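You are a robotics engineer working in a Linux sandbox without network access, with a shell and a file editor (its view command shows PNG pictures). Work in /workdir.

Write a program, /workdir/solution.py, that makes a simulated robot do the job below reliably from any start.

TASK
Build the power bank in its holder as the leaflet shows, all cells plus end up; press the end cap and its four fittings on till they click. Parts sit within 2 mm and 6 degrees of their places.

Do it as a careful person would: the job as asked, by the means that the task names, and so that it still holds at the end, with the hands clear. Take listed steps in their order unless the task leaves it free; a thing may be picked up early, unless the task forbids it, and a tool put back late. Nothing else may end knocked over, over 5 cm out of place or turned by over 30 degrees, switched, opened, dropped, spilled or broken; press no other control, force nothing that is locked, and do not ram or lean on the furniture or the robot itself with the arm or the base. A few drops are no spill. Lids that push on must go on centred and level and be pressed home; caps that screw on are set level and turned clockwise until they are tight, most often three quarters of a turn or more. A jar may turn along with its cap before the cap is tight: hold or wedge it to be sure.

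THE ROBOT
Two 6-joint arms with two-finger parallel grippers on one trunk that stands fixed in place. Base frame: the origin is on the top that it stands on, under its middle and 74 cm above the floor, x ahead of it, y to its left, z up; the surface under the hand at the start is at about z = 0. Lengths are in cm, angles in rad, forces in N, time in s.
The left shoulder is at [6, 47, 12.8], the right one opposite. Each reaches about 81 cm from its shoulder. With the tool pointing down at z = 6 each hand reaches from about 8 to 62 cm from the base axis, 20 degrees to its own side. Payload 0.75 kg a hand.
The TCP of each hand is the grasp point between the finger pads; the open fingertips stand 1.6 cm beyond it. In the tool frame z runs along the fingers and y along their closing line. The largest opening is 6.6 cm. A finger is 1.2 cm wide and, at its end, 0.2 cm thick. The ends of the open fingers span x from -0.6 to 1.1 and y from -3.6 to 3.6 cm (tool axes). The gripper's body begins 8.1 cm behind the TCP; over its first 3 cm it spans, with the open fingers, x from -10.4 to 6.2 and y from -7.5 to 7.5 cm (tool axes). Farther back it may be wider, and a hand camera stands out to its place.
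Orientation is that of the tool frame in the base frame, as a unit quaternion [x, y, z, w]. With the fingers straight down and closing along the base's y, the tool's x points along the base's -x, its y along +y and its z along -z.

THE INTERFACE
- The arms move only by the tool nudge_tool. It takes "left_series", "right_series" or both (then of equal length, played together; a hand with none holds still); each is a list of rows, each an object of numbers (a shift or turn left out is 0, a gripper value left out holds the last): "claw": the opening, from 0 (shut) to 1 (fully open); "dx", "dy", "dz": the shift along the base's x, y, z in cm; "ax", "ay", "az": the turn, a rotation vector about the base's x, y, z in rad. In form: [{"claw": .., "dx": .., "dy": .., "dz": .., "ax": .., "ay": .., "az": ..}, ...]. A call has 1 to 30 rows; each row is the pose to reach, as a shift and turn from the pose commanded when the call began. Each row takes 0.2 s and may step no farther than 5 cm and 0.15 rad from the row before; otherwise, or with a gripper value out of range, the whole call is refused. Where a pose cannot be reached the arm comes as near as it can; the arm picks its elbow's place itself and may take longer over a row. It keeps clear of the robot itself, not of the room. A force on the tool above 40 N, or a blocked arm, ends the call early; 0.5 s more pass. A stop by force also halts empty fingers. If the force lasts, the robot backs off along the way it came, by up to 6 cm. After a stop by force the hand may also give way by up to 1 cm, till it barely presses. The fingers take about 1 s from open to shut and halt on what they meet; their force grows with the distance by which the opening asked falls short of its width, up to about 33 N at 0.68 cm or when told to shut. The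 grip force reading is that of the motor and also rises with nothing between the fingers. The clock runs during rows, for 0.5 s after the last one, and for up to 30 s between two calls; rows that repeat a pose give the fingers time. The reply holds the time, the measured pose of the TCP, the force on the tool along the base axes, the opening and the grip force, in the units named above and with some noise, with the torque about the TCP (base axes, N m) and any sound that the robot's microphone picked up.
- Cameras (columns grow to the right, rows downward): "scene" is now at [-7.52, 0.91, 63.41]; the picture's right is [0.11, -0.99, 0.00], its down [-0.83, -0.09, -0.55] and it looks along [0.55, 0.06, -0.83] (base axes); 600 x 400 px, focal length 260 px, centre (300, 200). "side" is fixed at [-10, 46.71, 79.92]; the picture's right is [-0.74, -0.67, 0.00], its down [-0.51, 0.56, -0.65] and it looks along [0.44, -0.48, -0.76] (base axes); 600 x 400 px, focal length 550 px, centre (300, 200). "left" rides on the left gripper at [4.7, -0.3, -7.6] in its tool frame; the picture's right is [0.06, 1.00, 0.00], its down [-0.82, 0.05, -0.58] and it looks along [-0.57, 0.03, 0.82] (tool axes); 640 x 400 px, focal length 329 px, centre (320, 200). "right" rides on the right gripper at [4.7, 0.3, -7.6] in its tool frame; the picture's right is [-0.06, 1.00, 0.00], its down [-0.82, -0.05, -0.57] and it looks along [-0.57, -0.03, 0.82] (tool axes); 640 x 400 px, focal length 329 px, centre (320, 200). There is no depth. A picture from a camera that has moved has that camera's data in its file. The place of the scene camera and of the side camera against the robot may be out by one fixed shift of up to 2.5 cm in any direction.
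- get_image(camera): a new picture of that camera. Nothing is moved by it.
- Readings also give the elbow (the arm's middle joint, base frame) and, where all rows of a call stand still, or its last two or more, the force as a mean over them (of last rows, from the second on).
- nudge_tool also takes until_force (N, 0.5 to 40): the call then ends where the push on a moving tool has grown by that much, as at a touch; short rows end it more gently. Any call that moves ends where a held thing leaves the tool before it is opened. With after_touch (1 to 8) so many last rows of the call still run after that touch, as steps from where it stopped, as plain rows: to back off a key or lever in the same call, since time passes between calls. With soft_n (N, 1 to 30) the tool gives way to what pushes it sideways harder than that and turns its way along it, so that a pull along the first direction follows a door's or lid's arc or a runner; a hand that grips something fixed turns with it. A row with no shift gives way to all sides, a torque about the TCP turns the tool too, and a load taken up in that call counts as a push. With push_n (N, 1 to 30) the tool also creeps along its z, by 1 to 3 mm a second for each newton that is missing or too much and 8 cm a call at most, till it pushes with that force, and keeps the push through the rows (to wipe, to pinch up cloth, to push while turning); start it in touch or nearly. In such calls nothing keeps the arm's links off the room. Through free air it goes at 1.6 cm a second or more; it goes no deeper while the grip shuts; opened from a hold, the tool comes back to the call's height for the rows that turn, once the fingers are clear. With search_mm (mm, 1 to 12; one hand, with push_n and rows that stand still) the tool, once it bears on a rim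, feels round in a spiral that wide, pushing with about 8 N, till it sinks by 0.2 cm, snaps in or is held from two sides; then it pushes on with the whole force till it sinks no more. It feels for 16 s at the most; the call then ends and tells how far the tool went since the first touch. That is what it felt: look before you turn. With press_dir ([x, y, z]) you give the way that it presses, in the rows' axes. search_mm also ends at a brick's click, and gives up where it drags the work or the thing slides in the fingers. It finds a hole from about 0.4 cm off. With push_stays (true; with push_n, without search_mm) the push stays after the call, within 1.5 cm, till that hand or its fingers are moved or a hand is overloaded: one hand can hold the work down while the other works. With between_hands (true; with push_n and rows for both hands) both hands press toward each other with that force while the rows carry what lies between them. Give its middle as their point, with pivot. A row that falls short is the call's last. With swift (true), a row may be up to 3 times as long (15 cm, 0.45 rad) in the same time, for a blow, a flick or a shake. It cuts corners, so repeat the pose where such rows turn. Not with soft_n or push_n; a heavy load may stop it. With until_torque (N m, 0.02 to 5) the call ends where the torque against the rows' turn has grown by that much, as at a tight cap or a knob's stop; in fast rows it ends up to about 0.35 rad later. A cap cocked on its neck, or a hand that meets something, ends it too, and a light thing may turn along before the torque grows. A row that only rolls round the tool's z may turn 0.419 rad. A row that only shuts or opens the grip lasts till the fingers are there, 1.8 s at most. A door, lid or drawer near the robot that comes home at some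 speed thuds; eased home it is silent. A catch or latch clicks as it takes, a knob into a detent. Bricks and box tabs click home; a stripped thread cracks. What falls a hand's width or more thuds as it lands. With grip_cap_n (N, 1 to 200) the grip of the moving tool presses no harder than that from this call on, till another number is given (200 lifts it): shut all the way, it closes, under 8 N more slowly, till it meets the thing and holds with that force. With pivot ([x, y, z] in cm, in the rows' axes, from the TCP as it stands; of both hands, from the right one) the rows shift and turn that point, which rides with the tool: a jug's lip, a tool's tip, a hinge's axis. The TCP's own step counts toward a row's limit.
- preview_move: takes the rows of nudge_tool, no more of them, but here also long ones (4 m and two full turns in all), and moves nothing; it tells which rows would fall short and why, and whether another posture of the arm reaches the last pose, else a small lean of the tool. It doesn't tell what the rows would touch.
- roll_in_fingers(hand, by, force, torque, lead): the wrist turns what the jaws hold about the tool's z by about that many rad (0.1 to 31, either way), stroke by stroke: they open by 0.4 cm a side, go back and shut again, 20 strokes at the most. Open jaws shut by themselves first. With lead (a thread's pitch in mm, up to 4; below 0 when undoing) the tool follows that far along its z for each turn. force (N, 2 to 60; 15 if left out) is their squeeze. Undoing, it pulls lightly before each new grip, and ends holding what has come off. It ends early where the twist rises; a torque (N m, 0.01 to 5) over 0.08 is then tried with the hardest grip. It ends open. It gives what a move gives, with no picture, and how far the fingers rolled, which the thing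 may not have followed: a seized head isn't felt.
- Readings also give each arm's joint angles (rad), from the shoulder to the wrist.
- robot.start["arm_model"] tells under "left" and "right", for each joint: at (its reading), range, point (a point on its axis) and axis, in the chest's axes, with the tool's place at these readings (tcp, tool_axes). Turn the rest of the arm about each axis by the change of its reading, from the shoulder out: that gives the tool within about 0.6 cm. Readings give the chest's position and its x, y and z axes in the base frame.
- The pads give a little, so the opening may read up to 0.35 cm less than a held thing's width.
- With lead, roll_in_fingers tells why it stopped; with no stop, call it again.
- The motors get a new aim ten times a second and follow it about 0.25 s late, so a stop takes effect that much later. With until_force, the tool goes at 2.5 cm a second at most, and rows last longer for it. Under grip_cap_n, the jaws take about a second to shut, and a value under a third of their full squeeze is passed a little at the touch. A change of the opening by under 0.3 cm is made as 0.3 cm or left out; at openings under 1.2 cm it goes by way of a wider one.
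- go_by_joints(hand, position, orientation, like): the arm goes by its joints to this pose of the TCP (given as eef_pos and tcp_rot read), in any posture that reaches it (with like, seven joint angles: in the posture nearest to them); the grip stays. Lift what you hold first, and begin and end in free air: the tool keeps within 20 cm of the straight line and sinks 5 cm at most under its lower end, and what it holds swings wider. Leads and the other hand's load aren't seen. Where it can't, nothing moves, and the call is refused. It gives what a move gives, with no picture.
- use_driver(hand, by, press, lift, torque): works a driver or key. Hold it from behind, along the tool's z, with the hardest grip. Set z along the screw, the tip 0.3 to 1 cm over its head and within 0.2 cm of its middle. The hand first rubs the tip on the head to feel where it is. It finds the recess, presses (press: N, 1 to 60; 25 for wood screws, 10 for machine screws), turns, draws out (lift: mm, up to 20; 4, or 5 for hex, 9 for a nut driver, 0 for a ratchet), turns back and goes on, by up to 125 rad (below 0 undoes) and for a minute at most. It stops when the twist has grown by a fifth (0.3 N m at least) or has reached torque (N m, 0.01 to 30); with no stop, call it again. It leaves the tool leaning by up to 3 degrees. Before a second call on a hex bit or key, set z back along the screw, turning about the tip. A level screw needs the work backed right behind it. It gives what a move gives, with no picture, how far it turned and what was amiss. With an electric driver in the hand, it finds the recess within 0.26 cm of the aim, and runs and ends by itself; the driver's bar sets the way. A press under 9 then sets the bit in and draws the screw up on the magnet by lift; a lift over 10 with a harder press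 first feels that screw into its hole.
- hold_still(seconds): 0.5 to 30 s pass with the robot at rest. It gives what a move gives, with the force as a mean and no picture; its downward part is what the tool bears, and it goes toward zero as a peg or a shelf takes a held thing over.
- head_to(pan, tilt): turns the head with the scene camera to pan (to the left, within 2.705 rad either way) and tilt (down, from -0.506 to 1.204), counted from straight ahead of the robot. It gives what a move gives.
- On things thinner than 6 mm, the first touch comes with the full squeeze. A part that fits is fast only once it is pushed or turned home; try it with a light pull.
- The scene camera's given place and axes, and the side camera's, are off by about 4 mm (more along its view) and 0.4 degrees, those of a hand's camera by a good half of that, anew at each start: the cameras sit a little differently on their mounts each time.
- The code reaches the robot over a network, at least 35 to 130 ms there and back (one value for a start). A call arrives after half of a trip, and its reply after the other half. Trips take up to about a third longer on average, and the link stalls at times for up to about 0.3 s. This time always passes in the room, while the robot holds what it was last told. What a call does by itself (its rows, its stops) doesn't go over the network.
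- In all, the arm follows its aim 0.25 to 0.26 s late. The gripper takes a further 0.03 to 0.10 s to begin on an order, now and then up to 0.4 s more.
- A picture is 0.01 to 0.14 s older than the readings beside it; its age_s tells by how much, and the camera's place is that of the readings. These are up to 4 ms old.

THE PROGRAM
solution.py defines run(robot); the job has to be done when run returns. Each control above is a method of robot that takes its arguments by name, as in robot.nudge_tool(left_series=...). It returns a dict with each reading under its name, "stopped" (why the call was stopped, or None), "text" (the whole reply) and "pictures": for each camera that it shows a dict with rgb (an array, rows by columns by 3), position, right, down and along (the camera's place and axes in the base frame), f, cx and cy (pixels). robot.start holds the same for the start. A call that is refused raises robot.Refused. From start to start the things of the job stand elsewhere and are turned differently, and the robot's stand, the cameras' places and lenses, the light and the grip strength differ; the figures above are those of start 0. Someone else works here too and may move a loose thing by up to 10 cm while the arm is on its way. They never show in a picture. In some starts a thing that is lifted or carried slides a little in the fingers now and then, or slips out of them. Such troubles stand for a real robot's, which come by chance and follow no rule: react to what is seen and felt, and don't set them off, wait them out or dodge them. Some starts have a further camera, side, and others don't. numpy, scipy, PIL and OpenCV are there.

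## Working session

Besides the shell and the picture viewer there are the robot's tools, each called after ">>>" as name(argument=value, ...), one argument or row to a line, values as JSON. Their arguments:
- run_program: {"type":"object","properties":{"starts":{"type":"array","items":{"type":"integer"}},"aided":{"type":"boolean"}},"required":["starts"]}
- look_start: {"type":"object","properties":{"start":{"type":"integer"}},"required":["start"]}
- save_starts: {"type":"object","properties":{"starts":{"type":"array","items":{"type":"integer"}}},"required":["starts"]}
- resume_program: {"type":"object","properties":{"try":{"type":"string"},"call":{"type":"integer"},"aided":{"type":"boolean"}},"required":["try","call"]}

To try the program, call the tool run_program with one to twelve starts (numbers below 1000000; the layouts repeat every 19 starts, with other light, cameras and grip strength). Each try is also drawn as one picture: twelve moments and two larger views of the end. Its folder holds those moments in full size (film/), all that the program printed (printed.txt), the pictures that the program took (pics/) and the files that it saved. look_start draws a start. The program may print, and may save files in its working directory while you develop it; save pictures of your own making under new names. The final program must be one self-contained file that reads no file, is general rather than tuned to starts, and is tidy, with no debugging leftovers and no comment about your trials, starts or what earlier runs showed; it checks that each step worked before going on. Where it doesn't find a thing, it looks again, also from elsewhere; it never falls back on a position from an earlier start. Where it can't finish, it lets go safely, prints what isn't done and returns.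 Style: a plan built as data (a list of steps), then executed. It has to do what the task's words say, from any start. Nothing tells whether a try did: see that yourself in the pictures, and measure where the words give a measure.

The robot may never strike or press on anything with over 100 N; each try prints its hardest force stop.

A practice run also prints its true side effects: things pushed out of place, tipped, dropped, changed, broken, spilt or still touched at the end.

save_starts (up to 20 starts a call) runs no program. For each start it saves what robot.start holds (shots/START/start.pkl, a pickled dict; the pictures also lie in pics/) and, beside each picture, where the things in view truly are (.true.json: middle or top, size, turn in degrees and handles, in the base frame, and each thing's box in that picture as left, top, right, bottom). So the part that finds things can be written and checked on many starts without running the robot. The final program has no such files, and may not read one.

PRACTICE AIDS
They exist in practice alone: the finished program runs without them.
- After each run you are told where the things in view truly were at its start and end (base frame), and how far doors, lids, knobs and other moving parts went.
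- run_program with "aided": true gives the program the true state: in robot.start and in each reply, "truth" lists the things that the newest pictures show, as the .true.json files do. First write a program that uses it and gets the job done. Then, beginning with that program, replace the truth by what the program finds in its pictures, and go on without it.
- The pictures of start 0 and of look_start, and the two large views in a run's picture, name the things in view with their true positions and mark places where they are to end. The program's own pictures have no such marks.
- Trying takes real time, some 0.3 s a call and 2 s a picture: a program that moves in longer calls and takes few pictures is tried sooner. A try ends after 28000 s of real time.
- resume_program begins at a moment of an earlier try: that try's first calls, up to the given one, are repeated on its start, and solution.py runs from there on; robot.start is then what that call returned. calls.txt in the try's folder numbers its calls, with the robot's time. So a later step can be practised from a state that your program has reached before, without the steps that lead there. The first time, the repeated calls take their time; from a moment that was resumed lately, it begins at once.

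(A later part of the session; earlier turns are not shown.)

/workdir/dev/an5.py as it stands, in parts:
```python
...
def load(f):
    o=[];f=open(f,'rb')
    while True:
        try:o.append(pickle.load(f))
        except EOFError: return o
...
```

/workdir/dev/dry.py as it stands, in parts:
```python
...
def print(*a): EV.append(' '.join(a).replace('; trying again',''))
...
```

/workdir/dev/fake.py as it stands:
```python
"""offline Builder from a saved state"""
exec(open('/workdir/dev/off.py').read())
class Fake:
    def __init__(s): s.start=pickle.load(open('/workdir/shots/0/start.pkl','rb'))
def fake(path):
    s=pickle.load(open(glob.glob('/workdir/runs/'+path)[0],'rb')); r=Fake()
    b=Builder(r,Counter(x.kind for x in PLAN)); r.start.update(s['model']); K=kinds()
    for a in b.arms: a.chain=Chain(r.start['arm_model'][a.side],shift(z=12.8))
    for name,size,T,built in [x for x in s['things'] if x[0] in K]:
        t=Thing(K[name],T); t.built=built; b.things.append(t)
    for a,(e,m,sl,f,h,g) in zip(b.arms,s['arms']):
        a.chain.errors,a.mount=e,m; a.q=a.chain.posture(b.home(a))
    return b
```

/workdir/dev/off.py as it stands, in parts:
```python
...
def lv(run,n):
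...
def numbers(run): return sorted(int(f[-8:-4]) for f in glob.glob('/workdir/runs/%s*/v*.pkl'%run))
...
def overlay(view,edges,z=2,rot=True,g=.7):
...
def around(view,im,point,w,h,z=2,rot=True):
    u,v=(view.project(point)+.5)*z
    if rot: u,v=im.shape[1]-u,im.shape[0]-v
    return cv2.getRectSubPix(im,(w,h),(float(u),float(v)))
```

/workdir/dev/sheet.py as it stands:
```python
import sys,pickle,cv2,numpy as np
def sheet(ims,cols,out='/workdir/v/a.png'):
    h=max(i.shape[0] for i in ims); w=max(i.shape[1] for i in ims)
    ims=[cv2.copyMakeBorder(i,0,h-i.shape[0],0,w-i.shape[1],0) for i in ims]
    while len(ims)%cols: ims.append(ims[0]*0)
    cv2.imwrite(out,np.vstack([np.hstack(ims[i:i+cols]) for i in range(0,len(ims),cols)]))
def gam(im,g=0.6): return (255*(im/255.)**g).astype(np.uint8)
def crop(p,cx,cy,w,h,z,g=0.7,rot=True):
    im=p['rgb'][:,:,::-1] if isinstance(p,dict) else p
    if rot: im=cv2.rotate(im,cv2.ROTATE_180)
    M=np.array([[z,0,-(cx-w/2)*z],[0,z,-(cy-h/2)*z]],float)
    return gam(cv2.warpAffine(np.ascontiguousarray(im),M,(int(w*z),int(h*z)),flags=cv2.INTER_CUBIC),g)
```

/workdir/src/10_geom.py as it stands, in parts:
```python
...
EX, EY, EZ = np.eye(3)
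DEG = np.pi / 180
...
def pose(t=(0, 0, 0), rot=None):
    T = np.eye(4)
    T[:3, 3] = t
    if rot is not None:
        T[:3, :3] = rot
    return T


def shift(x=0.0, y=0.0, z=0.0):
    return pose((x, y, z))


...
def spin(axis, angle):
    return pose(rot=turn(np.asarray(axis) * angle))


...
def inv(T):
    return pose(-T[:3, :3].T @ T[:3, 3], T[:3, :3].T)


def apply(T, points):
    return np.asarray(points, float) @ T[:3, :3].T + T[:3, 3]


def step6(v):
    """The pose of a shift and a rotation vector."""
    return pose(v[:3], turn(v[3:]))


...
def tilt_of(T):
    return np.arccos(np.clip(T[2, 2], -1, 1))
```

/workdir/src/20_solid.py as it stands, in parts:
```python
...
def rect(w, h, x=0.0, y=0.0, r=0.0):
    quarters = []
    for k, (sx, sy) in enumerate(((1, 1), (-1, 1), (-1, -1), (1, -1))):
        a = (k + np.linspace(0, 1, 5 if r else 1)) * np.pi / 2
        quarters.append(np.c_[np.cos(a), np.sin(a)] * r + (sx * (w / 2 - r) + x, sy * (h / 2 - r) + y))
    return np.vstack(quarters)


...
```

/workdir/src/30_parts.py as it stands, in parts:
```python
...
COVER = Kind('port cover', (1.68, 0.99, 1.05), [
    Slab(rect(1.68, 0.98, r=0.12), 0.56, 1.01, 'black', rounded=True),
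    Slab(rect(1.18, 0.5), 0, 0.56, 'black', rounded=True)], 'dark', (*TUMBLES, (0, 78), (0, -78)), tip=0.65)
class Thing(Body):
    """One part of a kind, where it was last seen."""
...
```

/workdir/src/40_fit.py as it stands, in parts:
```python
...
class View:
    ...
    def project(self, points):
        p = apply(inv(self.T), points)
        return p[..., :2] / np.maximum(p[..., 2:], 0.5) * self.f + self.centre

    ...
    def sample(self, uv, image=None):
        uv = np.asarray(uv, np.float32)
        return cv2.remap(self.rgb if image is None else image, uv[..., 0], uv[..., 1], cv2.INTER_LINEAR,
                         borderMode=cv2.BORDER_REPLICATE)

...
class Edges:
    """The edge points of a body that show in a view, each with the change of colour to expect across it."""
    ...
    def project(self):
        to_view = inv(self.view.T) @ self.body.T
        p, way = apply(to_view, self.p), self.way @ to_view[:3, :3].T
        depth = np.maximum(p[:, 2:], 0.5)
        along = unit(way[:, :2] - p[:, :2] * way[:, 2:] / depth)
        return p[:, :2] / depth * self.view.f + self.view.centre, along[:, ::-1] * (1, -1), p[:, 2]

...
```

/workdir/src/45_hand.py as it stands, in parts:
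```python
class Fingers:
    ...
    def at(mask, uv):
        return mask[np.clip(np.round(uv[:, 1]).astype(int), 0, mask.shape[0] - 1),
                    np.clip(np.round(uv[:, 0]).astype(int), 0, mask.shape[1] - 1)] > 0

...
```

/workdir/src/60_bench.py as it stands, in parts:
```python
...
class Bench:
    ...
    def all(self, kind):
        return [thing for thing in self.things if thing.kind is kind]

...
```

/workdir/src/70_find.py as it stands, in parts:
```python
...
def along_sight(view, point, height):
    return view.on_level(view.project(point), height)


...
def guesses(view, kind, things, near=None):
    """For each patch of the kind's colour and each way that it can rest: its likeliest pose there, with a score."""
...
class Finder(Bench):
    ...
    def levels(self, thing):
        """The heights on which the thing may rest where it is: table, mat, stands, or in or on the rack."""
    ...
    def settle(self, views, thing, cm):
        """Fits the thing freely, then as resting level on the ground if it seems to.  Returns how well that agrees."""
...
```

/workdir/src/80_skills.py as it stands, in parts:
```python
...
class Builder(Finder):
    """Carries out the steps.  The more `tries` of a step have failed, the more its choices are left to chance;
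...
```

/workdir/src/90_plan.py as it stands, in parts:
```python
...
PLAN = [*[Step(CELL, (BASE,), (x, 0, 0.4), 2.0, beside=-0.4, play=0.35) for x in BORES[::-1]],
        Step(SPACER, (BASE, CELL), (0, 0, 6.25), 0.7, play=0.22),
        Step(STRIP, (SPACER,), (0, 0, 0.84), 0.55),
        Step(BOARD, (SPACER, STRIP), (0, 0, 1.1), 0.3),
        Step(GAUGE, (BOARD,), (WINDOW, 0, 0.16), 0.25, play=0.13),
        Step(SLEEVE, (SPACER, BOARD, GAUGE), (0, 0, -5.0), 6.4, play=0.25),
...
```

```bash
cd /workdir && cat src/40_fit.py
```

```text
# ---------------------------------------------------------------- fitting shapes to pictures

class View:
    """A picture with the pose T of its camera; `hand` holds the fingers that stand in it."""

    def __init__(self, picture, T=None, hand=None):
        self.rgb = np.asarray(picture['rgb'], np.float32) / 255
        self.f = picture['f']
        self.centre = np.array([picture['cx'], picture['cy']]) - 0.5
        self.size = np.array(self.rgb.shape[1::-1])
        axes = np.array([picture[k] for k in ('right', 'down', 'along')], float).T
        self.read = pose(picture['position'], Rotation.from_matrix(axes).as_matrix())
        self.T = self.read.copy() if T is None else T
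        self.hand, self.masks = hand, None

    @property
    def pos(self):
        return self.T[:3, 3]

    def project(self, points):
        p = apply(inv(self.T), points)
        return p[..., :2] / np.maximum(p[..., 2:], 0.5) * self.f + self.centre

    def rays(self, uv):
        uv = np.asarray(uv, float)
        return np.concatenate([(uv - self.centre) / self.f, np.ones(uv.shape[:-1] + (1,))], -1) @ self.T[:3, :3].T

    def on_level(self, uv, z):
        d = self.rays(uv)
        return self.pos + d * ((z - self.pos[2]) / np.minimum(d[..., 2:], -1e-3))

    def inside(self, uv, margin=0):
        return ((uv >= margin) & (uv <= self.size - 1 - margin)).all(-1)

    def sample(self, uv, image=None):
        uv = np.asarray(uv, np.float32)
        return cv2.remap(self.rgb if image is None else image, uv[..., 0], uv[..., 1], cv2.INTER_LINEAR,
                         borderMode=cv2.BORDER_REPLICATE)

    def look(self, uv, scene):
        """Depth and colour that the scene should show at these pixels."""
        d = self.rays(uv)
        reach = -self.pos[2] / np.minimum(d[:, 2], -1e-3)
        colour = np.tile(paint('wood'), (len(d), 1))
        for body in scene:
            body.cast(self.pos, d, reach, colour)
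        if self.hand is not None:
            self.hand.cast(uv, reach, colour)
        return reach, colour


class Edges:
    """The edge points of a body that show in a view, each with the change of colour to expect across it."""

    def __init__(self, view, body, scene, spacing=4.0):
        self.view, self.body = view, body
        eye = apply(inv(body.T), view.pos)
        found = []
        for slab in body.slabs:
            near = np.linalg.norm(np.clip(eye, slab.lo, slab.hi) - eye)
            found.append(slab.samples(eye, spacing * max(near, 6) / view.f))
        self.p, self.way = (np.vstack(part) for part in zip(*found))
        uv, normal, depth = self.project()
        self.keep(view.inside(uv, 4) & (depth > 2))
        uv, normal, depth = self.project()
        n = len(uv)
        probes = np.vstack([uv + normal * s for s in (-0.4, 0.4, -2.0, 2.0)])
        reach, colour = view.look(probes, scene if body in scene else [body, *scene])
        reach, colour = reach.reshape(4, n), colour.reshape(4, n, 4)
        shading, colour = colour[0, :, 3] == colour[1, :, 3], colour[..., :3]
        slack = 0.04 + 2.5 * depth / view.f
        slack = slack + 0.25 * np.abs(self.way[:, 2])
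        shows = (reach[:2].min(0) > depth - slack) & (np.abs(reach[:2] - depth).min(0) < slack) & (reach.min(0) > depth - 1.5)
        change, wide = colour[1] - colour[0], colour[3] - colour[2]
        alone = np.linalg.norm(change - wide, axis=1) < 0.4 * np.linalg.norm(change, axis=1)
        grey = change.mean(1, keepdims=True)
        hue = [c / (c.mean(1, keepdims=True) + 0.08) for c in colour[:2]]
        tinted = np.linalg.norm(np.diff(hue[1] - hue[0], axis=1), axis=1)[:, None] > 0.3
        self.tint = unit(np.where(tinted, change - 0.7 * grey, change))
        self.contrast = np.abs((change * self.tint).sum(1))
        self.trust = np.where(alone, 1.0, 0.25) * np.where(tinted[:, 0] | (np.abs(grey[:, 0]) > 0.3), 1.0, 0.6)
        self.trust[shading] *= 0.25
        free = ~view.hand.at(view.hand.near, uv) if view.hand is not None else True
        self.keep(shows & free & (self.contrast > 0.05))

    def __len__(self):
        return len(self.p)

    def keep(self, which):
        for key in ('p', 'way', 'tint', 'contrast', 'trust'):
            if hasattr(self, key):
                setattr(self, key, getattr(self, key)[which])

    def project(self):
        to_view = inv(self.view.T) @ self.body.T
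        p, way = apply(to_view, self.p), self.way @ to_view[:3, :3].T
        depth = np.maximum(p[:, 2:], 0.5)
        along = unit(way[:, :2] - p[:, :2] * way[:, 2:] / depth)
        return p[:, :2] / depth * self.view.f + self.view.centre, along[:, ::-1] * (1, -1), p[:, 2]

    def slopes(self, span):
        """Offsets across each edge point, and how strongly the picture changes there as expected."""
        uv, normal, _ = self.project()
        s = np.arange(-span - 2, span + 2.1, 0.5)
        line = uv[:, None] + normal[:, None] * s[:, None]
        aside = normal[:, None, ::-1] * (1, -1)
        profile = sum(self.view.sample(line + aside * k) for k in (-1.2, 0, 1.2)) / 3
        slope = gaussian_filter1d(np.einsum('nsc,nc->ns', profile, self.tint), 1.2, axis=1, order=1) * 2
        level = gaussian_filter1d(profile.mean(2), 3.0, axis=1)
        return s, slope, slope / (0.012 + 0.05 * level + 0.06 * self.contrast[:, None])

    def measure(self, span):
        """Finds each point's edge in the picture: where it lies, and how sure that is."""
        uv, normal, _ = self.project()
        s, slope, strength = self.slopes(span)
        mid, left, right = slope[:, 1:-1], slope[:, :-2], slope[:, 2:]
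        strength, s = strength[:, 1:-1], s[1:-1]
        score = np.where((mid > left) & (mid >= right) & (strength > 0.12),
                         np.minimum(np.abs(strength), 2.0) ** 0.7 * np.exp(-(s / span) ** 2), 0)
        row, best = np.arange(len(uv)), score.argmax(1)
        l, m, r = left[row, best], mid[row, best], right[row, best]
        offset = s[best] + np.clip(0.25 * (r - l) / np.maximum(2 * m - l - r, 1e-9), -0.25, 0.25)
        self.seen, self.normal = uv + normal * offset[:, None], normal
        self.sure = np.where(score[row, best] > 0, np.minimum(strength[row, best], 1.0), 0)

    def misfit(self):
        """The pixel errors, and their derivatives by a motion of the body in the camera's frame."""
        p = apply(inv(self.view.T) @ self.body.T, self.p)
        xy = p[:, :2] / p[:, 2:]
        error = ((xy * self.view.f + self.view.centre - self.seen) * self.normal).sum(1)
        by_shift = np.c_[self.normal, -(xy * self.normal).sum(1)] * self.view.f / p[:, 2:]
        return error, np.c_[by_shift, np.cross(p, by_shift)]

    def agreement(self):
        """The share of the expected edges that the picture shows where they should be."""
        if not len(self):
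            return 0.0
        self.measure(2.0)
        good = (np.abs(self.misfit()[0]) < 1.0) * np.minimum(self.sure * 3, 1)
        return float((good * self.trust).sum() / self.trust.sum())


def pooled(edges):
    """The agreement of all these edges together; none if they are too few to tell."""
    count = sum(map(len, edges))
    return sum(e.agreement() * len(e) for e in edges) / count if count > 10 else 0.0


def adjoint(T):
    """Carries a small motion (shift, turn) from the frame T into the frame that T is given in."""
    R, t = T[:3, :3], T[:3, 3]
    return np.block([[R, np.cross(t, R, axisb=0, axisc=0)], [np.zeros((3, 3)), R]])


def spread(cm, deg):
    """The covariance of a pose that is unsure by these shifts and turns."""
    return np.diag(np.maximum(np.r_[np.broadcast_to(cm, 3), np.broadcast_to(deg, 3) * DEG], 1e-4) ** 2)


class Free:
    """An unknown motion of some views and bodies together, about the frame `about`, with its covariance."""

    def __init__(self, members, about, cov):
        self.members, self.about, self.cov = members, about.copy(), cov
        self.weight, self.x = np.linalg.inv(cov), np.zeros(6)

    def advance(self, dx):
        motion = self.about @ step6(dx) @ inv(self.about)
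        self.about = self.about @ step6(dx)
        self.x = self.x + dx
        for member in self.members:
            member.T = tidy(motion @ member.T)


def solve(edges, frees, scale):
    """One robust Gauss-Newton step."""
    H = block_diag(*[f.weight for f in frees])
    g = H @ np.concatenate([f.x for f in frees])
    for e in edges:
        error, by_motion = e.misfit()
        J = np.hstack([by_motion @ adjoint(inv(e.view.T) @ f.about) * ((e.body in f.members) - (e.view in f.members))
                       for f in frees])
        w = e.sure * e.trust / (1 + (error / scale) ** 2) ** 2 / max(scale, 1.0) ** 2
        H += J.T @ (J * w[:, None])
        g += J.T @ (w * error)
    covariance = np.linalg.inv(H)
    dx = -covariance @ g
    for k, f in enumerate(frees):
        own = slice(6 * k, 6 * k + 6)
        f.advance(dx[own])
        f.cov = covariance[own, own]


def refine(pairs, frees, scene, spans=(6, 4, 2.5, 2)):
    """Moves the unknowns until each (view, body) pair lines up.  Returns the pairs' edges."""
    edges = []
    for k, span in enumerate(spans):
        if k % 2 == 0:
            edges = [Edges(view, body, scene) for view, body in pairs]
        used = [e for e in edges if len(e)]
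        for _ in range(2):
            for e in used:
                e.measure(span)
            for _ in range(2):
                solve(used, frees, span * 0.45)
    return edges


def best_slide(edges, reach):
    """The shift in the picture, up to `reach` pixels, at which these edges of one view match best."""
    view = edges[0].view
    uv, normal, _ = (np.concatenate(part) for part in zip(*[e.project() for e in edges]))
    tint, contrast, trust = (np.concatenate([getattr(e, key) for e in edges]) for key in ('tint', 'contrast', 'trust'))
    some = np.arange(len(uv))[::len(uv) // 400 + 1]
    soft = cv2.GaussianBlur(view.rgb, (0, 0), 1.2)
    steps = np.arange(-reach, reach + 0.1, 1.5)
    slides = np.stack(np.meshgrid(steps, steps), -1).reshape(-1, 2)
    at = uv[some, None] + slides
    across = normal[some, None] * 1.5
    change = np.einsum('nsc,nc->ns', view.sample(at + across, soft) - view.sample(at - across, soft), tint[some])
    score = trust[some] @ np.clip(change / (0.03 + 0.35 * contrast[some, None]), -0.3, 1) / trust[some].sum()
    best = (score * (1 - 0.12 * (slides ** 2).sum(1) / reach ** 2)).argmax()
    return slides[best]


def rate_poses(edges, poses, blur):
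    """How well the picture matches these edges with their body at each of many poses."""
    view, some = edges.view, slice(None, None, len(edges) // 120 + 1)
    to_view = (inv(view.T) @ poses).astype(np.float32)
    p, way = (np.asarray(v[some], np.float32) @ to_view[:, :3, :3].transpose(0, 2, 1) for v in (edges.p, edges.way))
    p += to_view[:, None, :3, 3]
    xy = p[..., :2] / np.maximum(p[..., 2:], 0.5)
    across = unit(way[..., :2] - xy * way[..., 2:])[..., ::-1] * (1, -1) * blur * 1.25
    uv, soft = xy * view.f + view.centre, cv2.GaussianBlur(view.rgb, (0, 0), blur)
    change = np.einsum('snc,nc->sn', view.sample(uv + across, soft) - view.sample(uv - across, soft), edges.tint[some])
    score = np.clip(change / (0.03 + 0.35 * edges.contrast[some]), -0.3, 1) * view.inside(uv)
    return score @ edges.trust[some] / edges.trust[some].sum()


def motions(about, *ranges):
    """All motions about a frame that combine the given shifts along, and turns about, its axes."""
    grid = np.stack(np.meshgrid(*ranges, indexing='ij'), -1).reshape(-1, 6)
    steps = np.tile(np.eye(4), (len(grid), 1, 1))
    steps[:, :3, :3], steps[:, :3, 3] = Rotation.from_rotvec(grid[:, 3:]).as_matrix(), grid[:, :3]
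    return about @ steps @ inv(about)


def best_few(edges, poses, blur, count):
    """The best of the poses that clearly differ from each other."""
    score, found = rate_poses(edges, poses, blur), []
    marks = np.c_[edges.p[::len(edges) // 8 + 1], np.ones(len(edges))[::len(edges) // 8 + 1]]
    places = (poses @ marks.T)[:, :3]
    pixel = np.linalg.norm(places[0].mean(1) - edges.view.pos) / edges.view.f
    while len(found) < count and score.max() > 0:
        best = score.argmax()
        found.append(poses[best])
        score[np.abs(places - places[best]).max((1, 2)) < 4 * blur * pixel] = 0
    return found
```

View /workdir/v/a.png

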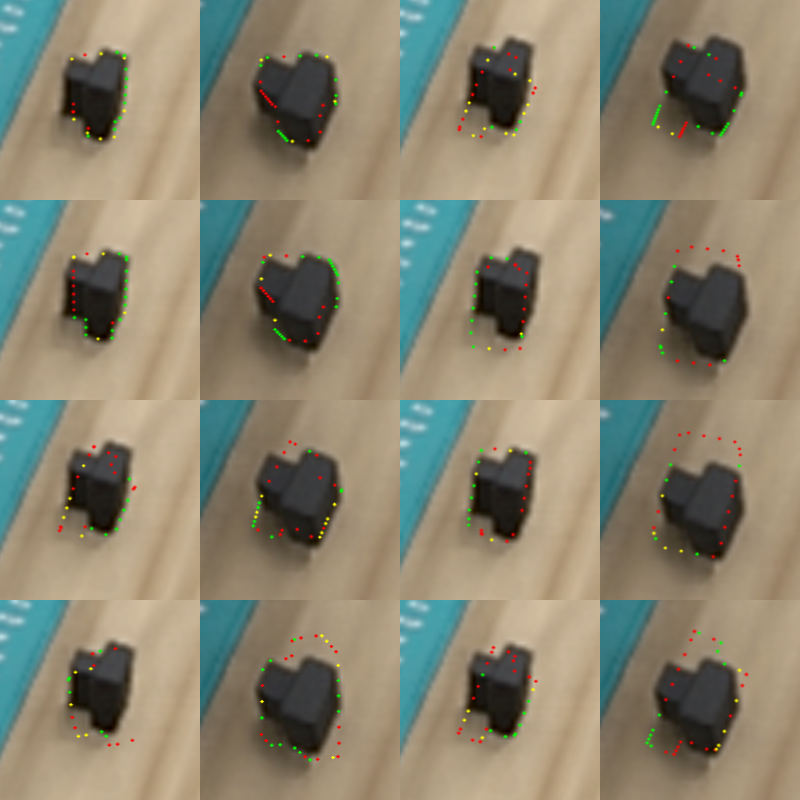

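```bash
cd /workdir && cat dev/ed.py && cat > /tmp/t1.py <<'E'
exec(open('/workdir/dev/fake.py').read())
run='028_start76'
for ns in ([1159,1161],):
    views=[lv(run,n) for n in ns]; b=Builder(Fake(),Counter(x.kind for x in PLAN)); near=np.array([19.65,4.17,1.])
    kind=COVER
    b.things=[t for t in views[-1].things if t.kind.name!='what may stand there' and not (t.kind is kind and not t.built and np.linalg.norm(t.middle-near)<2)]
    kind.lies=((0,90),(0,-90)); 
    found=[(*g,v) for v in views for g in guesses(v,kind,b.things,near)]; ims=[]
    for score,T,view in sorted(found,key=lambda g:-g[0])[:15]:
        middle=Thing(kind,T).middle
        for level in b.levels(Thing(kind,T)):
            t=Thing(kind,pose(along_sight(view,middle,middle[2]+level-.3)-middle)@T); up0=t.T[:3,2]
            a=b.settle(views,t,.4); print(view.n,'score %.2f'%score,level,'up',up0,'->',t.T[:3,2],t.T[:3,0],t.middle,'agree %.2f mark %.2f'%(a,.5*score+a))
            for v in views: ims.append(around(v,overlay(v,[Edges(v,t,b.things,2.0)],6,g=.5),t.middle,250,250,6))
    sheet(ims,4)
E
python3 /tmp/t1.py; grep -l . shots/0/pics/*.true.json | head; python3 - <<'E'
import json,glob
for s in sorted(glob.glob('/workdir/shots/*'),key=lambda p:int(p.split('/')[-1])):
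    seen={}
    for f in glob.glob(s+'/**/*.true.json',recursive=True):
        d=json.load(open(f))
        L=d if isinstance(d,list) else d.get('things',d)
        for t in (L if isinstance(L,list) else L.values()):
            n=t.get('name','')
            if any(k in n for k in ('cover','button','lens')): seen[n]=t
    print(s.split('/')[-1],[(n[:12],t.get('middle'),t.get('size')) for n,t in seen.items() if (t.get('middle') or [0,0,0])[2] not in (0.8,0.9,0.5,0.6) or True][:4])
E
```

```text
def sub(f,a,b):
    s=open(f).read(); assert s.count(a)==1,(f,s.count(a),a); open(f,'w').write(s.replace(a,b))
def tail(f,a,b):
    s=open(f).read(); assert s.count(a)==1,(f,s.count(a),a); open(f,'w').write(s[:s.index(a)]+b)
def between(f,a,z,b):
    s=open(f).read(); assert s.count(a)==1,(f,s.count(a),a); i=s.index(a); j=s.index(z,i+len(a)); open(f,'w').write(s[:i]+b+s[j:])
1161 score 0.77 0.0 up [0.71 0.71 0.  ] -> [0.62 0.78 0.  ] [-0. -0.  1.] [19.73  4.27  0.84] agree 0.58 mark 0.96
1161 score 0.76 0.0 up [ 0.74 -0.67  0.  ] -> [ 0.69 -0.72 -0.  ] [ 0.  0. -1.] [19.67  4.35  0.84] agree 0.59 mark 0.97
1159 score 0.65 0.0 up [ 0.31 -0.95  0.  ] -> [ 0.33 -0.94  0.02] [ 0.02 -0.01 -1.  ] [19.67  4.62  1.16] agree 0.51 mark 0.83
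1159 score 0.65 0.0 up [-0.21  0.98  0.  ] -> [-0.12  0.99  0.  ] [ 0. -0.  1.] [19.86  4.07  0.83] agree 0.57 mark 0.90
shots/0/pics/000_left.true.json
shots/0/pics/000_right.true.json
shots/0/pics/000_scene.true.json
shots/0/pics/000_side.true.json
0 [('rubber port ', None, [1.7, 1.0, 1.1]), ('red power bu', None, [1.2, 1.2, 1.2]), ('yellow torch', None, [1.2, 1.2, 1.2])]
1 [('rubber port ', None, [1.7, 1.0, 1.1]), ('red power bu', None, [1.2, 1.2, 1.2]), ('yellow torch', None, [1.2, 1.2, 1.2])]
2 [('rubber port ', None, [1.7, 1.0, 1.1]), ('red power bu', None, [1.2, 1.2, 1.2]), ('yellow torch', None, [1.2, 1.2, 1.2])]
3 [('rubber port ', None, [1.7, 1.0, 1.1]), ('red power bu', None, [1.2, 1.2, 1.2]), ('yellow torch', None, [1.2, 1.2, 1.2])]
4 [('rubber port ', None, [1.7, 1.0, 1.1]), ('yellow torch', None, [1.2, 1.2, 1.2])]
5 [('rubber port ', None, [1.7, 1.0, 1.1]), ('red power bu', None, [1.2, 1.2, 1.2]), ('yellow torch', None, [1.2, 1.2, 1.2])]
6 [('rubber port ', None, [1.7, 1.0, 1.1]), ('yellow torch', None, [1.2, 1.2, 1.2])]
7 [('rubber port ', None, [1.7, 1.0, 1.1]), ('red power bu', None, [1.2, 1.2, 1.2]), ('yellow torch', None, [1.2, 1.2, 1.2])]
8 []
9 [('rubber port ', None, [1.7, 1.0, 1.1]), ('red power bu', None, [1.2, 1.2, 1.2]), ('yellow torch', None, [1.2, 1.2, 1.2])]
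10 [('rubber port ', None, [1.7, 1.0, 1.1]), ('red power bu', None, [1.2, 1.2, 1.2]), ('yellow torch', None, [1.2, 1.2, 1.2])]
11 [('rubber port ', None, [1.7, 1.0, 1.1]), ('red power bu', None, [1.2, 1.2, 1.2]), ('yellow torch', None, [1.2, 1.2, 1.2])]
12 [('rubber port ', None, [1.7, 1.0, 1.1]), ('red power bu', None, [1.2, 1.2, 1.2]), ('yellow torch', None, [1.2, 1.2, 1.2])]
13 [('rubber port ', None, [1.7, 1.0, 1.1]), ('red power bu', None, [1.2, 1.2, 1.2])]
14 [('rubber port ', None, [1.7, 1.0, 1.1])]
15 [('rubber port ', None, [1.7, 1.0, 1.1]), ('red power bu', None, [1.2, 1.2, 1.2]), ('yellow torch', None, [1.2, 1.2, 1.2])]
16 [('rubber port ', None, [1.7, 1.0, 1.1]), ('red power bu', None, [1.2, 1.2, 1.2]), ('yellow torch', None, [1.2, 1.2, 1.2])]
17 [('rubber port ', None, [1.7, 1.0, 1.1]), ('red power bu', None, [1.2, 1.2, 1.2]), ('yellow torch', None, [1.2, 1.2, 1.2])]
18 [('rubber port ', None, [1.7, 1.0, 1.1]), ('red power bu', None, [1.2, 1.2, 1.2])]
```

View /workdir/v/a.png

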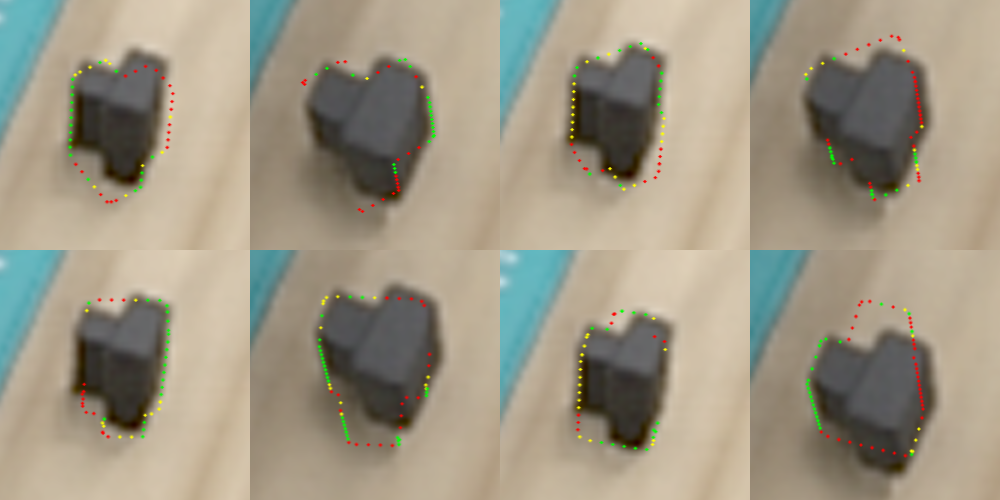

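```bash
cd /workdir && cat > /tmp/t2.py <<'E'
exec(open('/workdir/dev/off.py').read())
from scipy.optimize import minimize
run='028_start76'; P=np.array([19.68,4.3,.87]); vs=[]
for n in numbers(run):
    d=pickle.load(open(glob.glob('/workdir/runs/%s*/v%04d.pkl'%(run,n))[0],'rb'))
    if d['side']=='scene' or n>1700 : continue
    p=apply(inv(d['T']),P)
    if p[2]>3 and p[2]<23 and abs(p[0]/p[2])<.8 and abs(p[1]/p[2])<.5:
        v=lv(run,n); uv=v.project(P)
        if not v.hand.at(cv2.dilate(v.hand.near,np.ones((41,41),np.uint8)),uv[None])[0] and v.held is None and v.sample(uv[None,None])[0,0].mean()<.3: vs.append(v)
print([(v.n,v.d['side'],round(np.linalg.norm(v.pos-P),1)) for v in vs])
ims=[around(v,overlay(v,[],6,g=.5),P,300,300,6) for v in vs[:12]]; sheet(ims,4)
pickle.dump([v.n for v in vs],open('/tmp/vs.pkl','wb'))
E
python3 /tmp/t2.py
```

```text
[(39, 'right', np.float64(24.7)), (114, 'left', np.float64(25.8)), (327, 'left', np.float64(22.0)), (547, 'left', np.float64(22.6)), (1007, 'right', np.float64(20.8)), (1009, 'right', np.float64(16.2)), (1110, 'left', np.float64(17.7)), (1112, 'left', np.float64(16.5)), (1154, 'left', np.float64(27.8)), (1156, 'left', np.float64(19.2)), (1161, 'left', np.float64(20.8)), (1167, 'left', np.float64(23.9)), (1374, 'left', np.float64(22.6)), (1495, 'left', np.float64(23.9)), (1503, 'left', np.float64(20.9)), (1619, 'left', np.float64(22.0)), (1622, 'right', np.float64(22.6)), (1624, 'right', np.float64(16.9)), (1630, 'left', np.float64(20.9)), (1636, 'left', np.float64(23.9))]
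```

View /workdir/v/a.png

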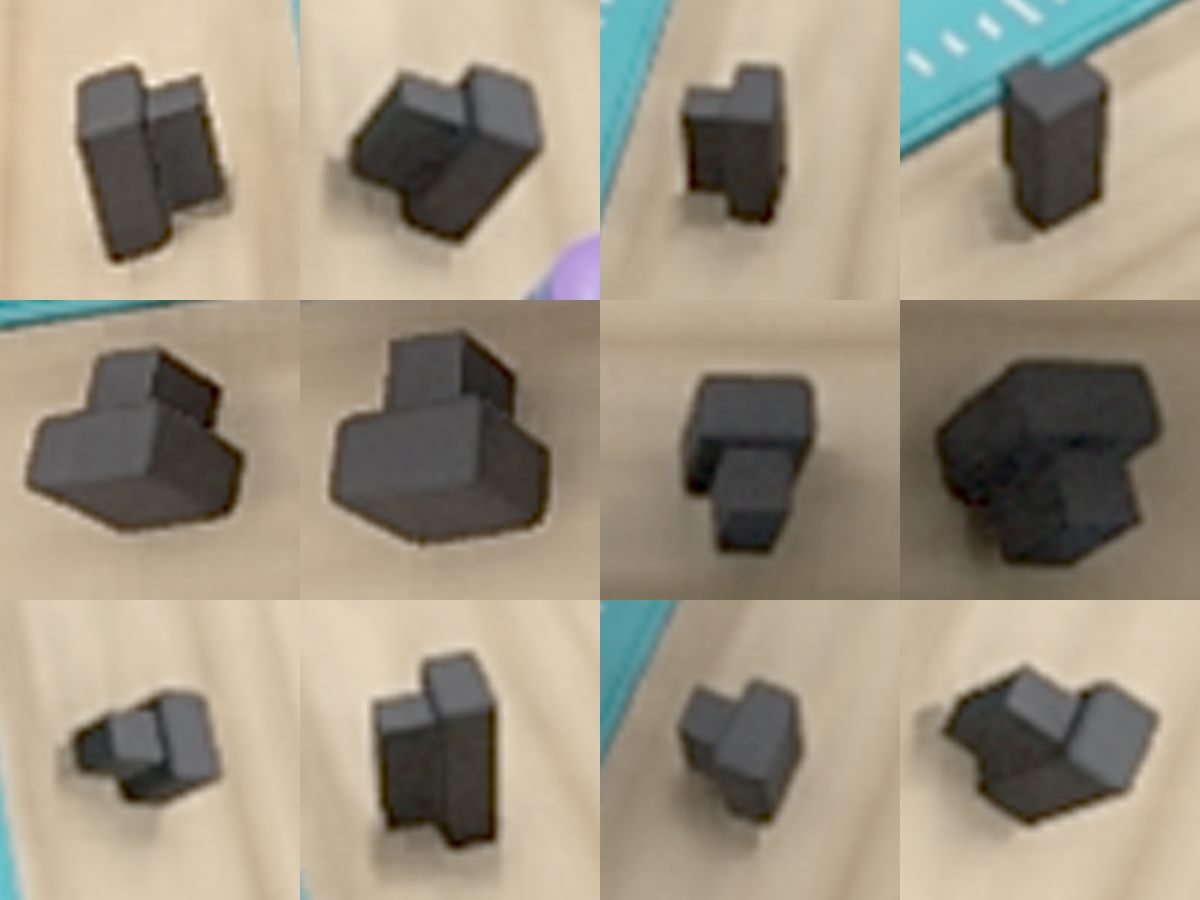

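```bash
cd /workdir && cat > /tmp/t3.py <<'E'
exec(open('/workdir/dev/off.py').read())
run='028_start76'; P=np.array([19.68,4.3,.87])
ns=[39,114,327,1007,1009,1110,1154,1156,1161,1167,1622,1624]
vs=[lv(run,n) for n in ns]
Z=6;R=30
def target(v):
    uv=v.project(P); im=cv2.resize(cv2.getRectSubPix(v.rgb,(2*R,2*R),tuple(map(float,uv))),None,fx=Z,fy=Z,interpolation=cv2.INTER_CUBIC)
    r=im[...,0]-im[...,2]; g=im.mean(2); bg=cv2.medianBlur((g*255).astype(np.uint8),255)/255.
    m=(g<0.6*bg).astype(np.uint8)
    n,lab=cv2.connectedComponents(m); m=(lab==lab[R*Z,R*Z]).astype(np.uint8)
    c=max(cv2.findContours(m,cv2.RETR_EXTERNAL,cv2.CHAIN_APPROX_NONE)[0],key=len)[::6,0]
    return (c+.5)/Z-.5-(R-.5)+uv
ts=[target(v) for v in vs]
def sd(poly,p):
    e=np.roll(poly,-1,0)-poly; w=p[:,None]-poly; t=np.clip((w*e).sum(2)/np.maximum((e*e).sum(1),1e-9),0,1)
    d=np.linalg.norm(w-t[...,None]*e,axis=2).min(1); cr=e[:,0]*w[...,1]-e[:,1]*w[...,0]
    return np.where((cr>=0).all(1)|(cr<=0).all(1),-d,d)
def boxes(s):
    a=rect(s[0],s[1],r=.1); b=rect(s[4],s[5])
    return [np.vstack([np.c_[o,np.full(len(o),z)] for z in zz]) for o,zz in ((a,(s[2],s[3])),(b,(0,s[2])))]
def ch(uv):
    return uv[cv2.convexHull(uv.astype(np.float32),returnPoints=False)[:,0]]
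S0=np.array([1.68,.98,.56,1.01,1.18,.5])
def res(x,free):
    T=pose(P)@step6(x[:6])@T0; s=S0+x[6:12]*free; out=[]
    for k,(v,t) in enumerate(zip(vs,ts)):
        out.append(np.min([sd(ch(v.project(apply(T,b))+x[13+2*k:15+2*k]),t) for b in boxes(s)],axis=0)-x[12])
    return np.concatenate(out+[x[13:]/3,x[6:13]*.01])
for free in (0,1):
    T0=spin(EZ,-67*DEG)@spin(EY,72*DEG)@shift(z=-.52)
    r=least_squares(res,np.zeros(13+2*len(vs)),args=(free,),loss='soft_l1',f_scale=.5,max_nfev=40); x=r.x; T=pose(P)@step6(x[:6])@T0
    print('cost',r.cost,'dims',S0+x[6:12]*free,'grow',x[12],'tilt',tilt_of(T)/DEG,'x axis',T[:3,0],'y',T[:3,1],'up',T[:3,2],'middle',apply(T,(0,0,.52)),'low',[apply(T,b)[:,2].min() for b in boxes(S0+x[6:12]*free)]); print(x[13:].reshape(-1,2).T)
E
python3 /tmp/t3.py
```

```text
cost 1484.467585030954 dims [1.68 0.98 0.56 1.01 1.18 0.5 ] grow -1.9253524262612787 tilt 84.02469888693888 x axis [-0.11 -0.19 -0.97] y [ 0.84  0.5  -0.2 ] up [ 0.52 -0.84  0.1 ] middle [16.58  4.79  5.53] low [np.float64(4.633736814681796), np.float64(4.846808014533268)]
[[ -82.19  125.96   50.65 -115.92  -87.33   13.64   90.73   58.26   50.48  133.17  -55.71  -56.72]
 [ -55.44  -31.41  -55.45   68.82   86.62 -102.78   -7.01  -83.28   -4.7    30.08  -56.09  -83.49]]
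cost 1354.9618864233362 dims [ 2.42  1.81  1.43  2.33 -0.    3.13] grow -6.949639776235896 tilt 84.24383183396492 x axis [-0.05 -0.14 -0.99] y [ 0.88  0.46 -0.11] up [ 0.47 -0.88  0.1 ] middle [19.08  5.55  1.02] low [np.float64(-0.17171614058170526), np.float64(0.7985368388381022)]
[[ -1.74   3.46   1.27  -4.4  -13.82   2.52   4.61   1.14   1.2    2.71  -0.56  -2.15]
 [ -4.66  -2.03  -1.45  -1.19   7.4   -4.14   1.15  -4.47   3.35   3.13  -4.98  -4.14]]
```

```bash
cd /workdir && python3 - <<'E'
s=open('/tmp/t3.py').read()
s=s.replace("def res(x,free):","print([(v.n,len(t),np.round(t.mean(0)-v.project(P),1)) for v,t in zip(vs,ts)])\ndef res(x,free):")
s=s.replace("x[13:]/3,x[6:13]*.01","x[13:]/1,x[6:12]*.01,x[12:13]*10,x[:3]*10")
s=s.replace("ts=[target(v) for v in vs]","ts=[target(v) for v in vs]; keep=[k for k,t in enumerate(ts) if len(t)<200 and np.abs(t.mean(0)-vs[k].project(P)).max()<12]; vs=[vs[k] for k in keep]; ts=[ts[k] for k in keep]")
s=s.replace("r=least_squares(res,np.zeros(13+2*len(vs)),","r=least_squares(res,np.r_[np.zeros(13),np.concatenate([t.mean(0)-v.project(P) for v,t in zip(vs,ts)])],diff_step=None,x_scale=np.r_[[.1]*13,[1]*2*len(vs)],")
s+='''
ims=[]
for k,(v,t) in enumerate(zip(vs,ts)):
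    im=overlay(v,[],6,g=.5,rot=False)
    for p in t: cv2.circle(im,tuple(np.int32((p+.5)*6)),1,(0,0,255),-1)
    for b in boxes(S0+x[6:12]): cv2.polylines(im,[np.int32((ch(v.project(apply(T,b))+x[13+2*k:15+2*k])+.5)*6)],True,(0,255,0),1)
    ims.append(around(v,im,P,280,280,6,rot=False))
sheet(ims,4)
'''
open('/tmp/t3.py','w').write(s)
E
python3 /tmp/t3.py
```

```text
[(39, 95, array([ 0.3, -1.8])), (114, 94, array([ 1.7, -0.4])), (327, 80, array([ 2.3, -0. ])), (1007, 104, array([1.6, 0.2])), (1110, 88, array([ 0.3, -1.5])), (1154, 74, array([ 0.9, -0.5])), (1156, 100, array([ 1.9, -2.8])), (1161, 76, array([ 1.6, -1.4])), (1167, 102, array([2.7, 1. ])), (1622, 65, array([-1. , -0.5])), (1624, 92, array([-1.8, -0.5]))]
cost 318.3141157616782 dims [1.68 0.98 0.56 1.01 1.18 0.5 ] grow 0.4035472639172362 tilt 93.28797415602152 x axis [ 0.01  0.07 -1.  ] y [0.91 0.4  0.04] up [ 0.41 -0.91 -0.06] middle [19.69  4.42  0.79] low [np.float64(-0.0853175474971054), np.float64(0.19487229123068106)]
[[ 2.15  0.06  1.06  0.42  0.3  -0.32  0.01  0.64  0.07 -0.15 -0.24]
 [-0.35 -0.31 -0.09  0.07  0.16  1.08 -1.6  -1.72  0.43  0.38  0.34]]
cost 221.8636204370652 dims [1.69 1.1  0.47 0.88 1.54 0.53] grow 0.007727260074670124 tilt 92.34817661002819 x axis [ 0.02  0.05 -1.  ] y [0.91 0.41 0.04] up [ 0.41 -0.91 -0.04] middle [19.72  4.35  0.8 ] low [np.float64(-0.07524534422120688), np.float64(0.023954505217917088)]
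[[ 1.68  0.09  1.3  -0.    0.81 -0.39  0.49  0.57  0.03 -0.43 -0.36]
 [-1.16  0.11  0.03 -0.37 -0.27  1.09 -1.11 -1.34  0.91 -0.17 -0.31]]
```

View /workdir/v/a.png

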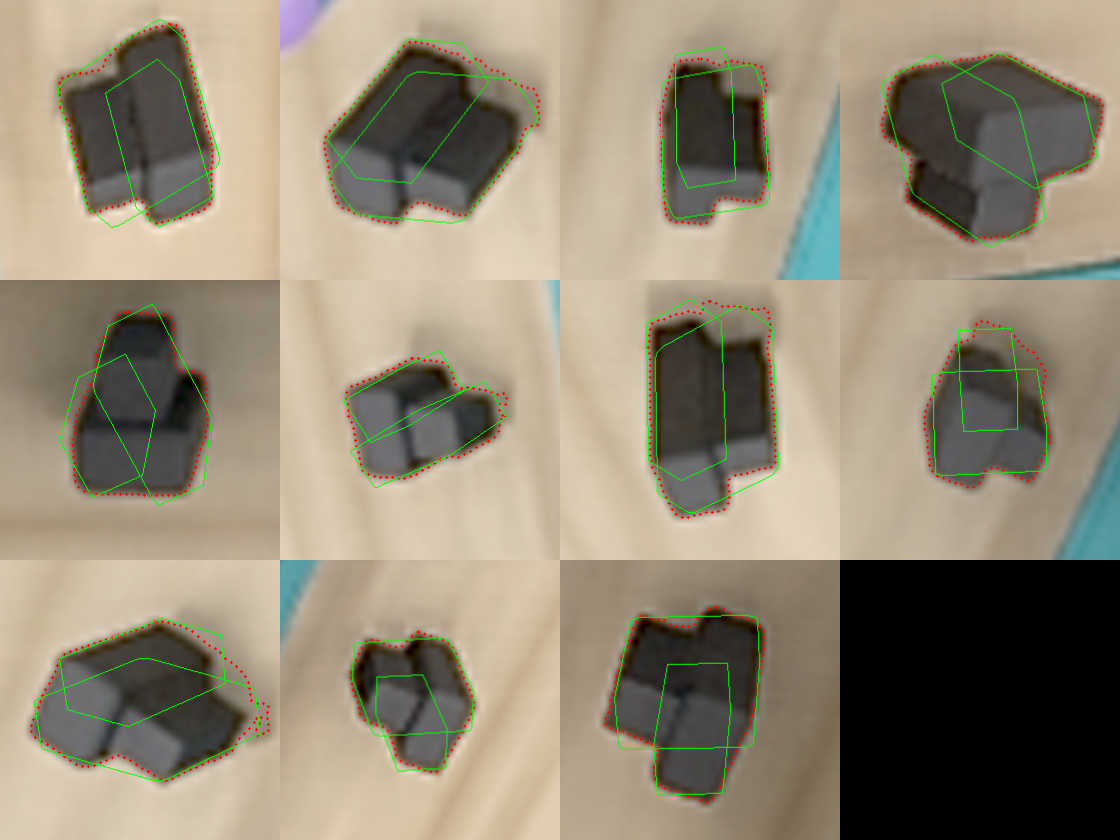

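```bash
cd /workdir && python3 - <<'E'
s=open('/tmp/t3.py').read()
s=s.replace("g<0.6*bg","g<0.48*bg")
s=s.replace("for free in (0,1):\n    T0=spin(EZ,-67*DEG)@spin(EY,72*DEG)@shift(z=-.52)\n","""x0=np.r_[np.zeros(13),np.concatenate([t.mean(0)-v.project(P) for v,t in zip(vs,ts)])*.5]
cs={}
for yaw in range(-180,180,10):
  for tl in (66,78,90):
    T0=spin(EZ,yaw*DEG)@spin(EY,tl*DEG)@shift(z=-.52); cs[yaw,tl]=np.abs(res(x0,0)).mean()
print(sorted(cs.items(),key=lambda kv:kv[1])[:6]); yaw,tl=min(cs,key=cs.get)
for free in (0,1):
    T0=spin(EZ,yaw*DEG)@spin(EY,tl*DEG)@shift(z=-.52)
""")
open('/tmp/t3.py','w').write(s)
E
python3 /tmp/t3.py
```

```text
[(39, 94, array([ 0.2, -1.7])), (114, 89, array([ 0.8, -0.2])), (327, 77, array([2.1, 0.2])), (1007, 102, array([1.6, 0.2])), (1110, 87, array([ 0.3, -1.5])), (1154, 68, array([ 0. , -0.3])), (1156, 93, array([ 1.6, -1.7])), (1161, 71, array([ 1.3, -0.6])), (1167, 88, array([0.3, 0.8])), (1622, 63, array([-1. , -0.4])), (1624, 91, array([-1.8, -0.5]))]
[((-180, 90), np.float64(1.3177374083257598)), ((60, 90), np.float64(1.3472576139113255)), ((70, 90), np.float64(1.368148818879068)), ((170, 90), np.float64(1.3735444247605497)), ((-170, 90), np.float64(1.3750753854171165)), ((-60, 90), np.float64(1.4096804227743491))]
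cost 89.5091573524374 dims [1.68 0.98 0.56 1.01 1.18 0.5 ] grow -0.11332818172743188 tilt 90.60973709973162 x axis [ 0.01  0.01 -1.  ] y [-0.03 -1.   -0.01] up [-1.    0.03 -0.01] middle [19.79  4.29  0.8 ] low [np.float64(-0.05017707879155686), np.float64(0.20662233394577645)]
[[ 1.74 -0.2   1.09  1.53 -0.12 -0.11  0.51  0.51 -0.01 -0.8  -0.88]
 [-0.94  0.06  0.7  -0.08 -0.67  0.05 -0.51 -0.66  0.53  0.09  0.24]]
cost 66.18315658620566 dims [1.7  0.92 0.51 1.01 1.26 0.46] grow -0.05722039276404758 tilt 90.53235546494032 x axis [ 0.01  0.   -1.  ] y [-0.02 -1.   -0.  ] up [-1.    0.02 -0.01] middle [19.79  4.29  0.81] low [np.float64(-0.04513793606634542), np.float64(0.18066697206774784)]
[[ 1.68 -0.1   1.03  1.25  0.09 -0.04  0.49  0.38 -0.   -0.73 -0.79]
 [-1.19 -0.03  0.61 -0.23 -0.73  0.06 -0.65 -0.66  0.59 -0.05  0.02]]
```

View /workdir/v/a.png

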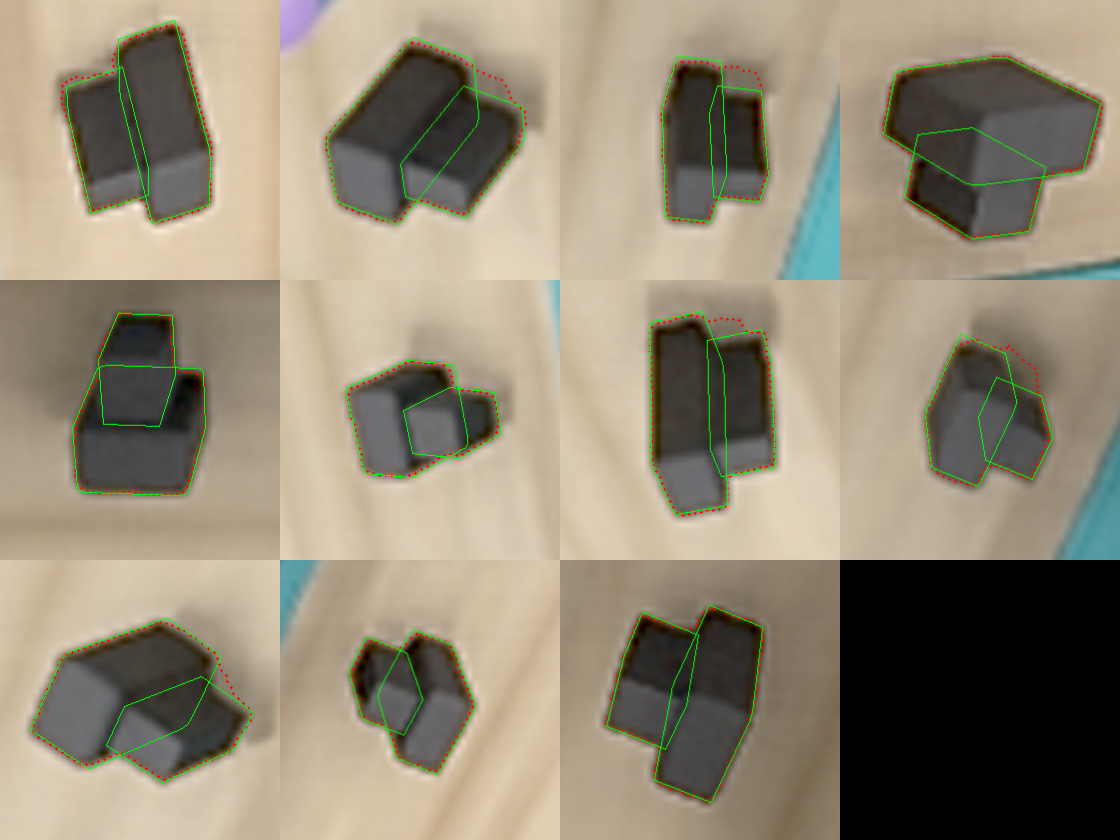

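```bash
cd /workdir && grep -H "FOUND \(port cover\|red button\|yellow lens\)" runs/*/log.txt | grep -v "tilt [0-9] " | cut -c1-150; grep -H "PICK.*\(port cover\|red button\|yellow lens\)" runs/*/log.txt | grep -v "tilt [0-9] " | cut -c1-150 | head -40
```

```text
runs/026_start38/log.txt:  FOUND port cover [19.55  4.44  0.9 ] z 0.81 tilt 80 yaw -73 ['0.85', '0.60']
runs/026_start39/log.txt:  FOUND port cover [13.75 12.12  0.72] z 0.62 tilt 78 yaw -73 ['0.80', '0.97']
runs/027_start57/log.txt:  FOUND port cover [20.36  4.74  0.83] z 0.83 tilt 90 yaw -49 ['0.83', '0.65']
runs/027_start58/log.txt:  FOUND red button [ 16.42 -10.94   0.74] z 0.64 tilt 80 yaw -142 ['0.85', '0.73']
runs/028_start76/log.txt:  FOUND port cover [19.66  4.23  0.87] z 0.78 tilt 80 yaw -126 ['0.83', '0.71']
runs/028_start76/log.txt:  FOUND port cover [19.7   4.4   0.85] z 0.75 tilt 79 yaw -53 ['0.62', '0.75']
runs/028_start89/log.txt:  FOUND port cover [20.76 -7.51  0.54] z 0.34 tilt 68 yaw -78 ['0.99', '0.96']
runs/026_start39/log.txt: PICK 1154 port cover left [13.75 12.12  0.72] tilt 78 gap 1.4 tool z [-0.48 -0.15 -0.87]
runs/027_start58/log.txt: PICK 915 red button right [ 16.42 -10.94   0.74] tilt 80 gap 1.4 tool z [ 0.44 -0.55 -0.71]
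runs/028_start76/log.txt: PICK 1154 port cover left [19.66  4.23  0.87] tilt 80 gap 1.4 tool z [-0.31 -0.64 -0.71]
runs/028_start76/log.txt: PICK 1619 port cover right [19.7   4.4   0.85] tilt 79 gap 1.4 tool z [-0. -0. -1.]
runs/028_start89/log.txt: PICK 1078 port cover right [20.76 -7.51  0.54] tilt 68 gap 1.4 tool z [ 0.49  0.1  -0.87]
```

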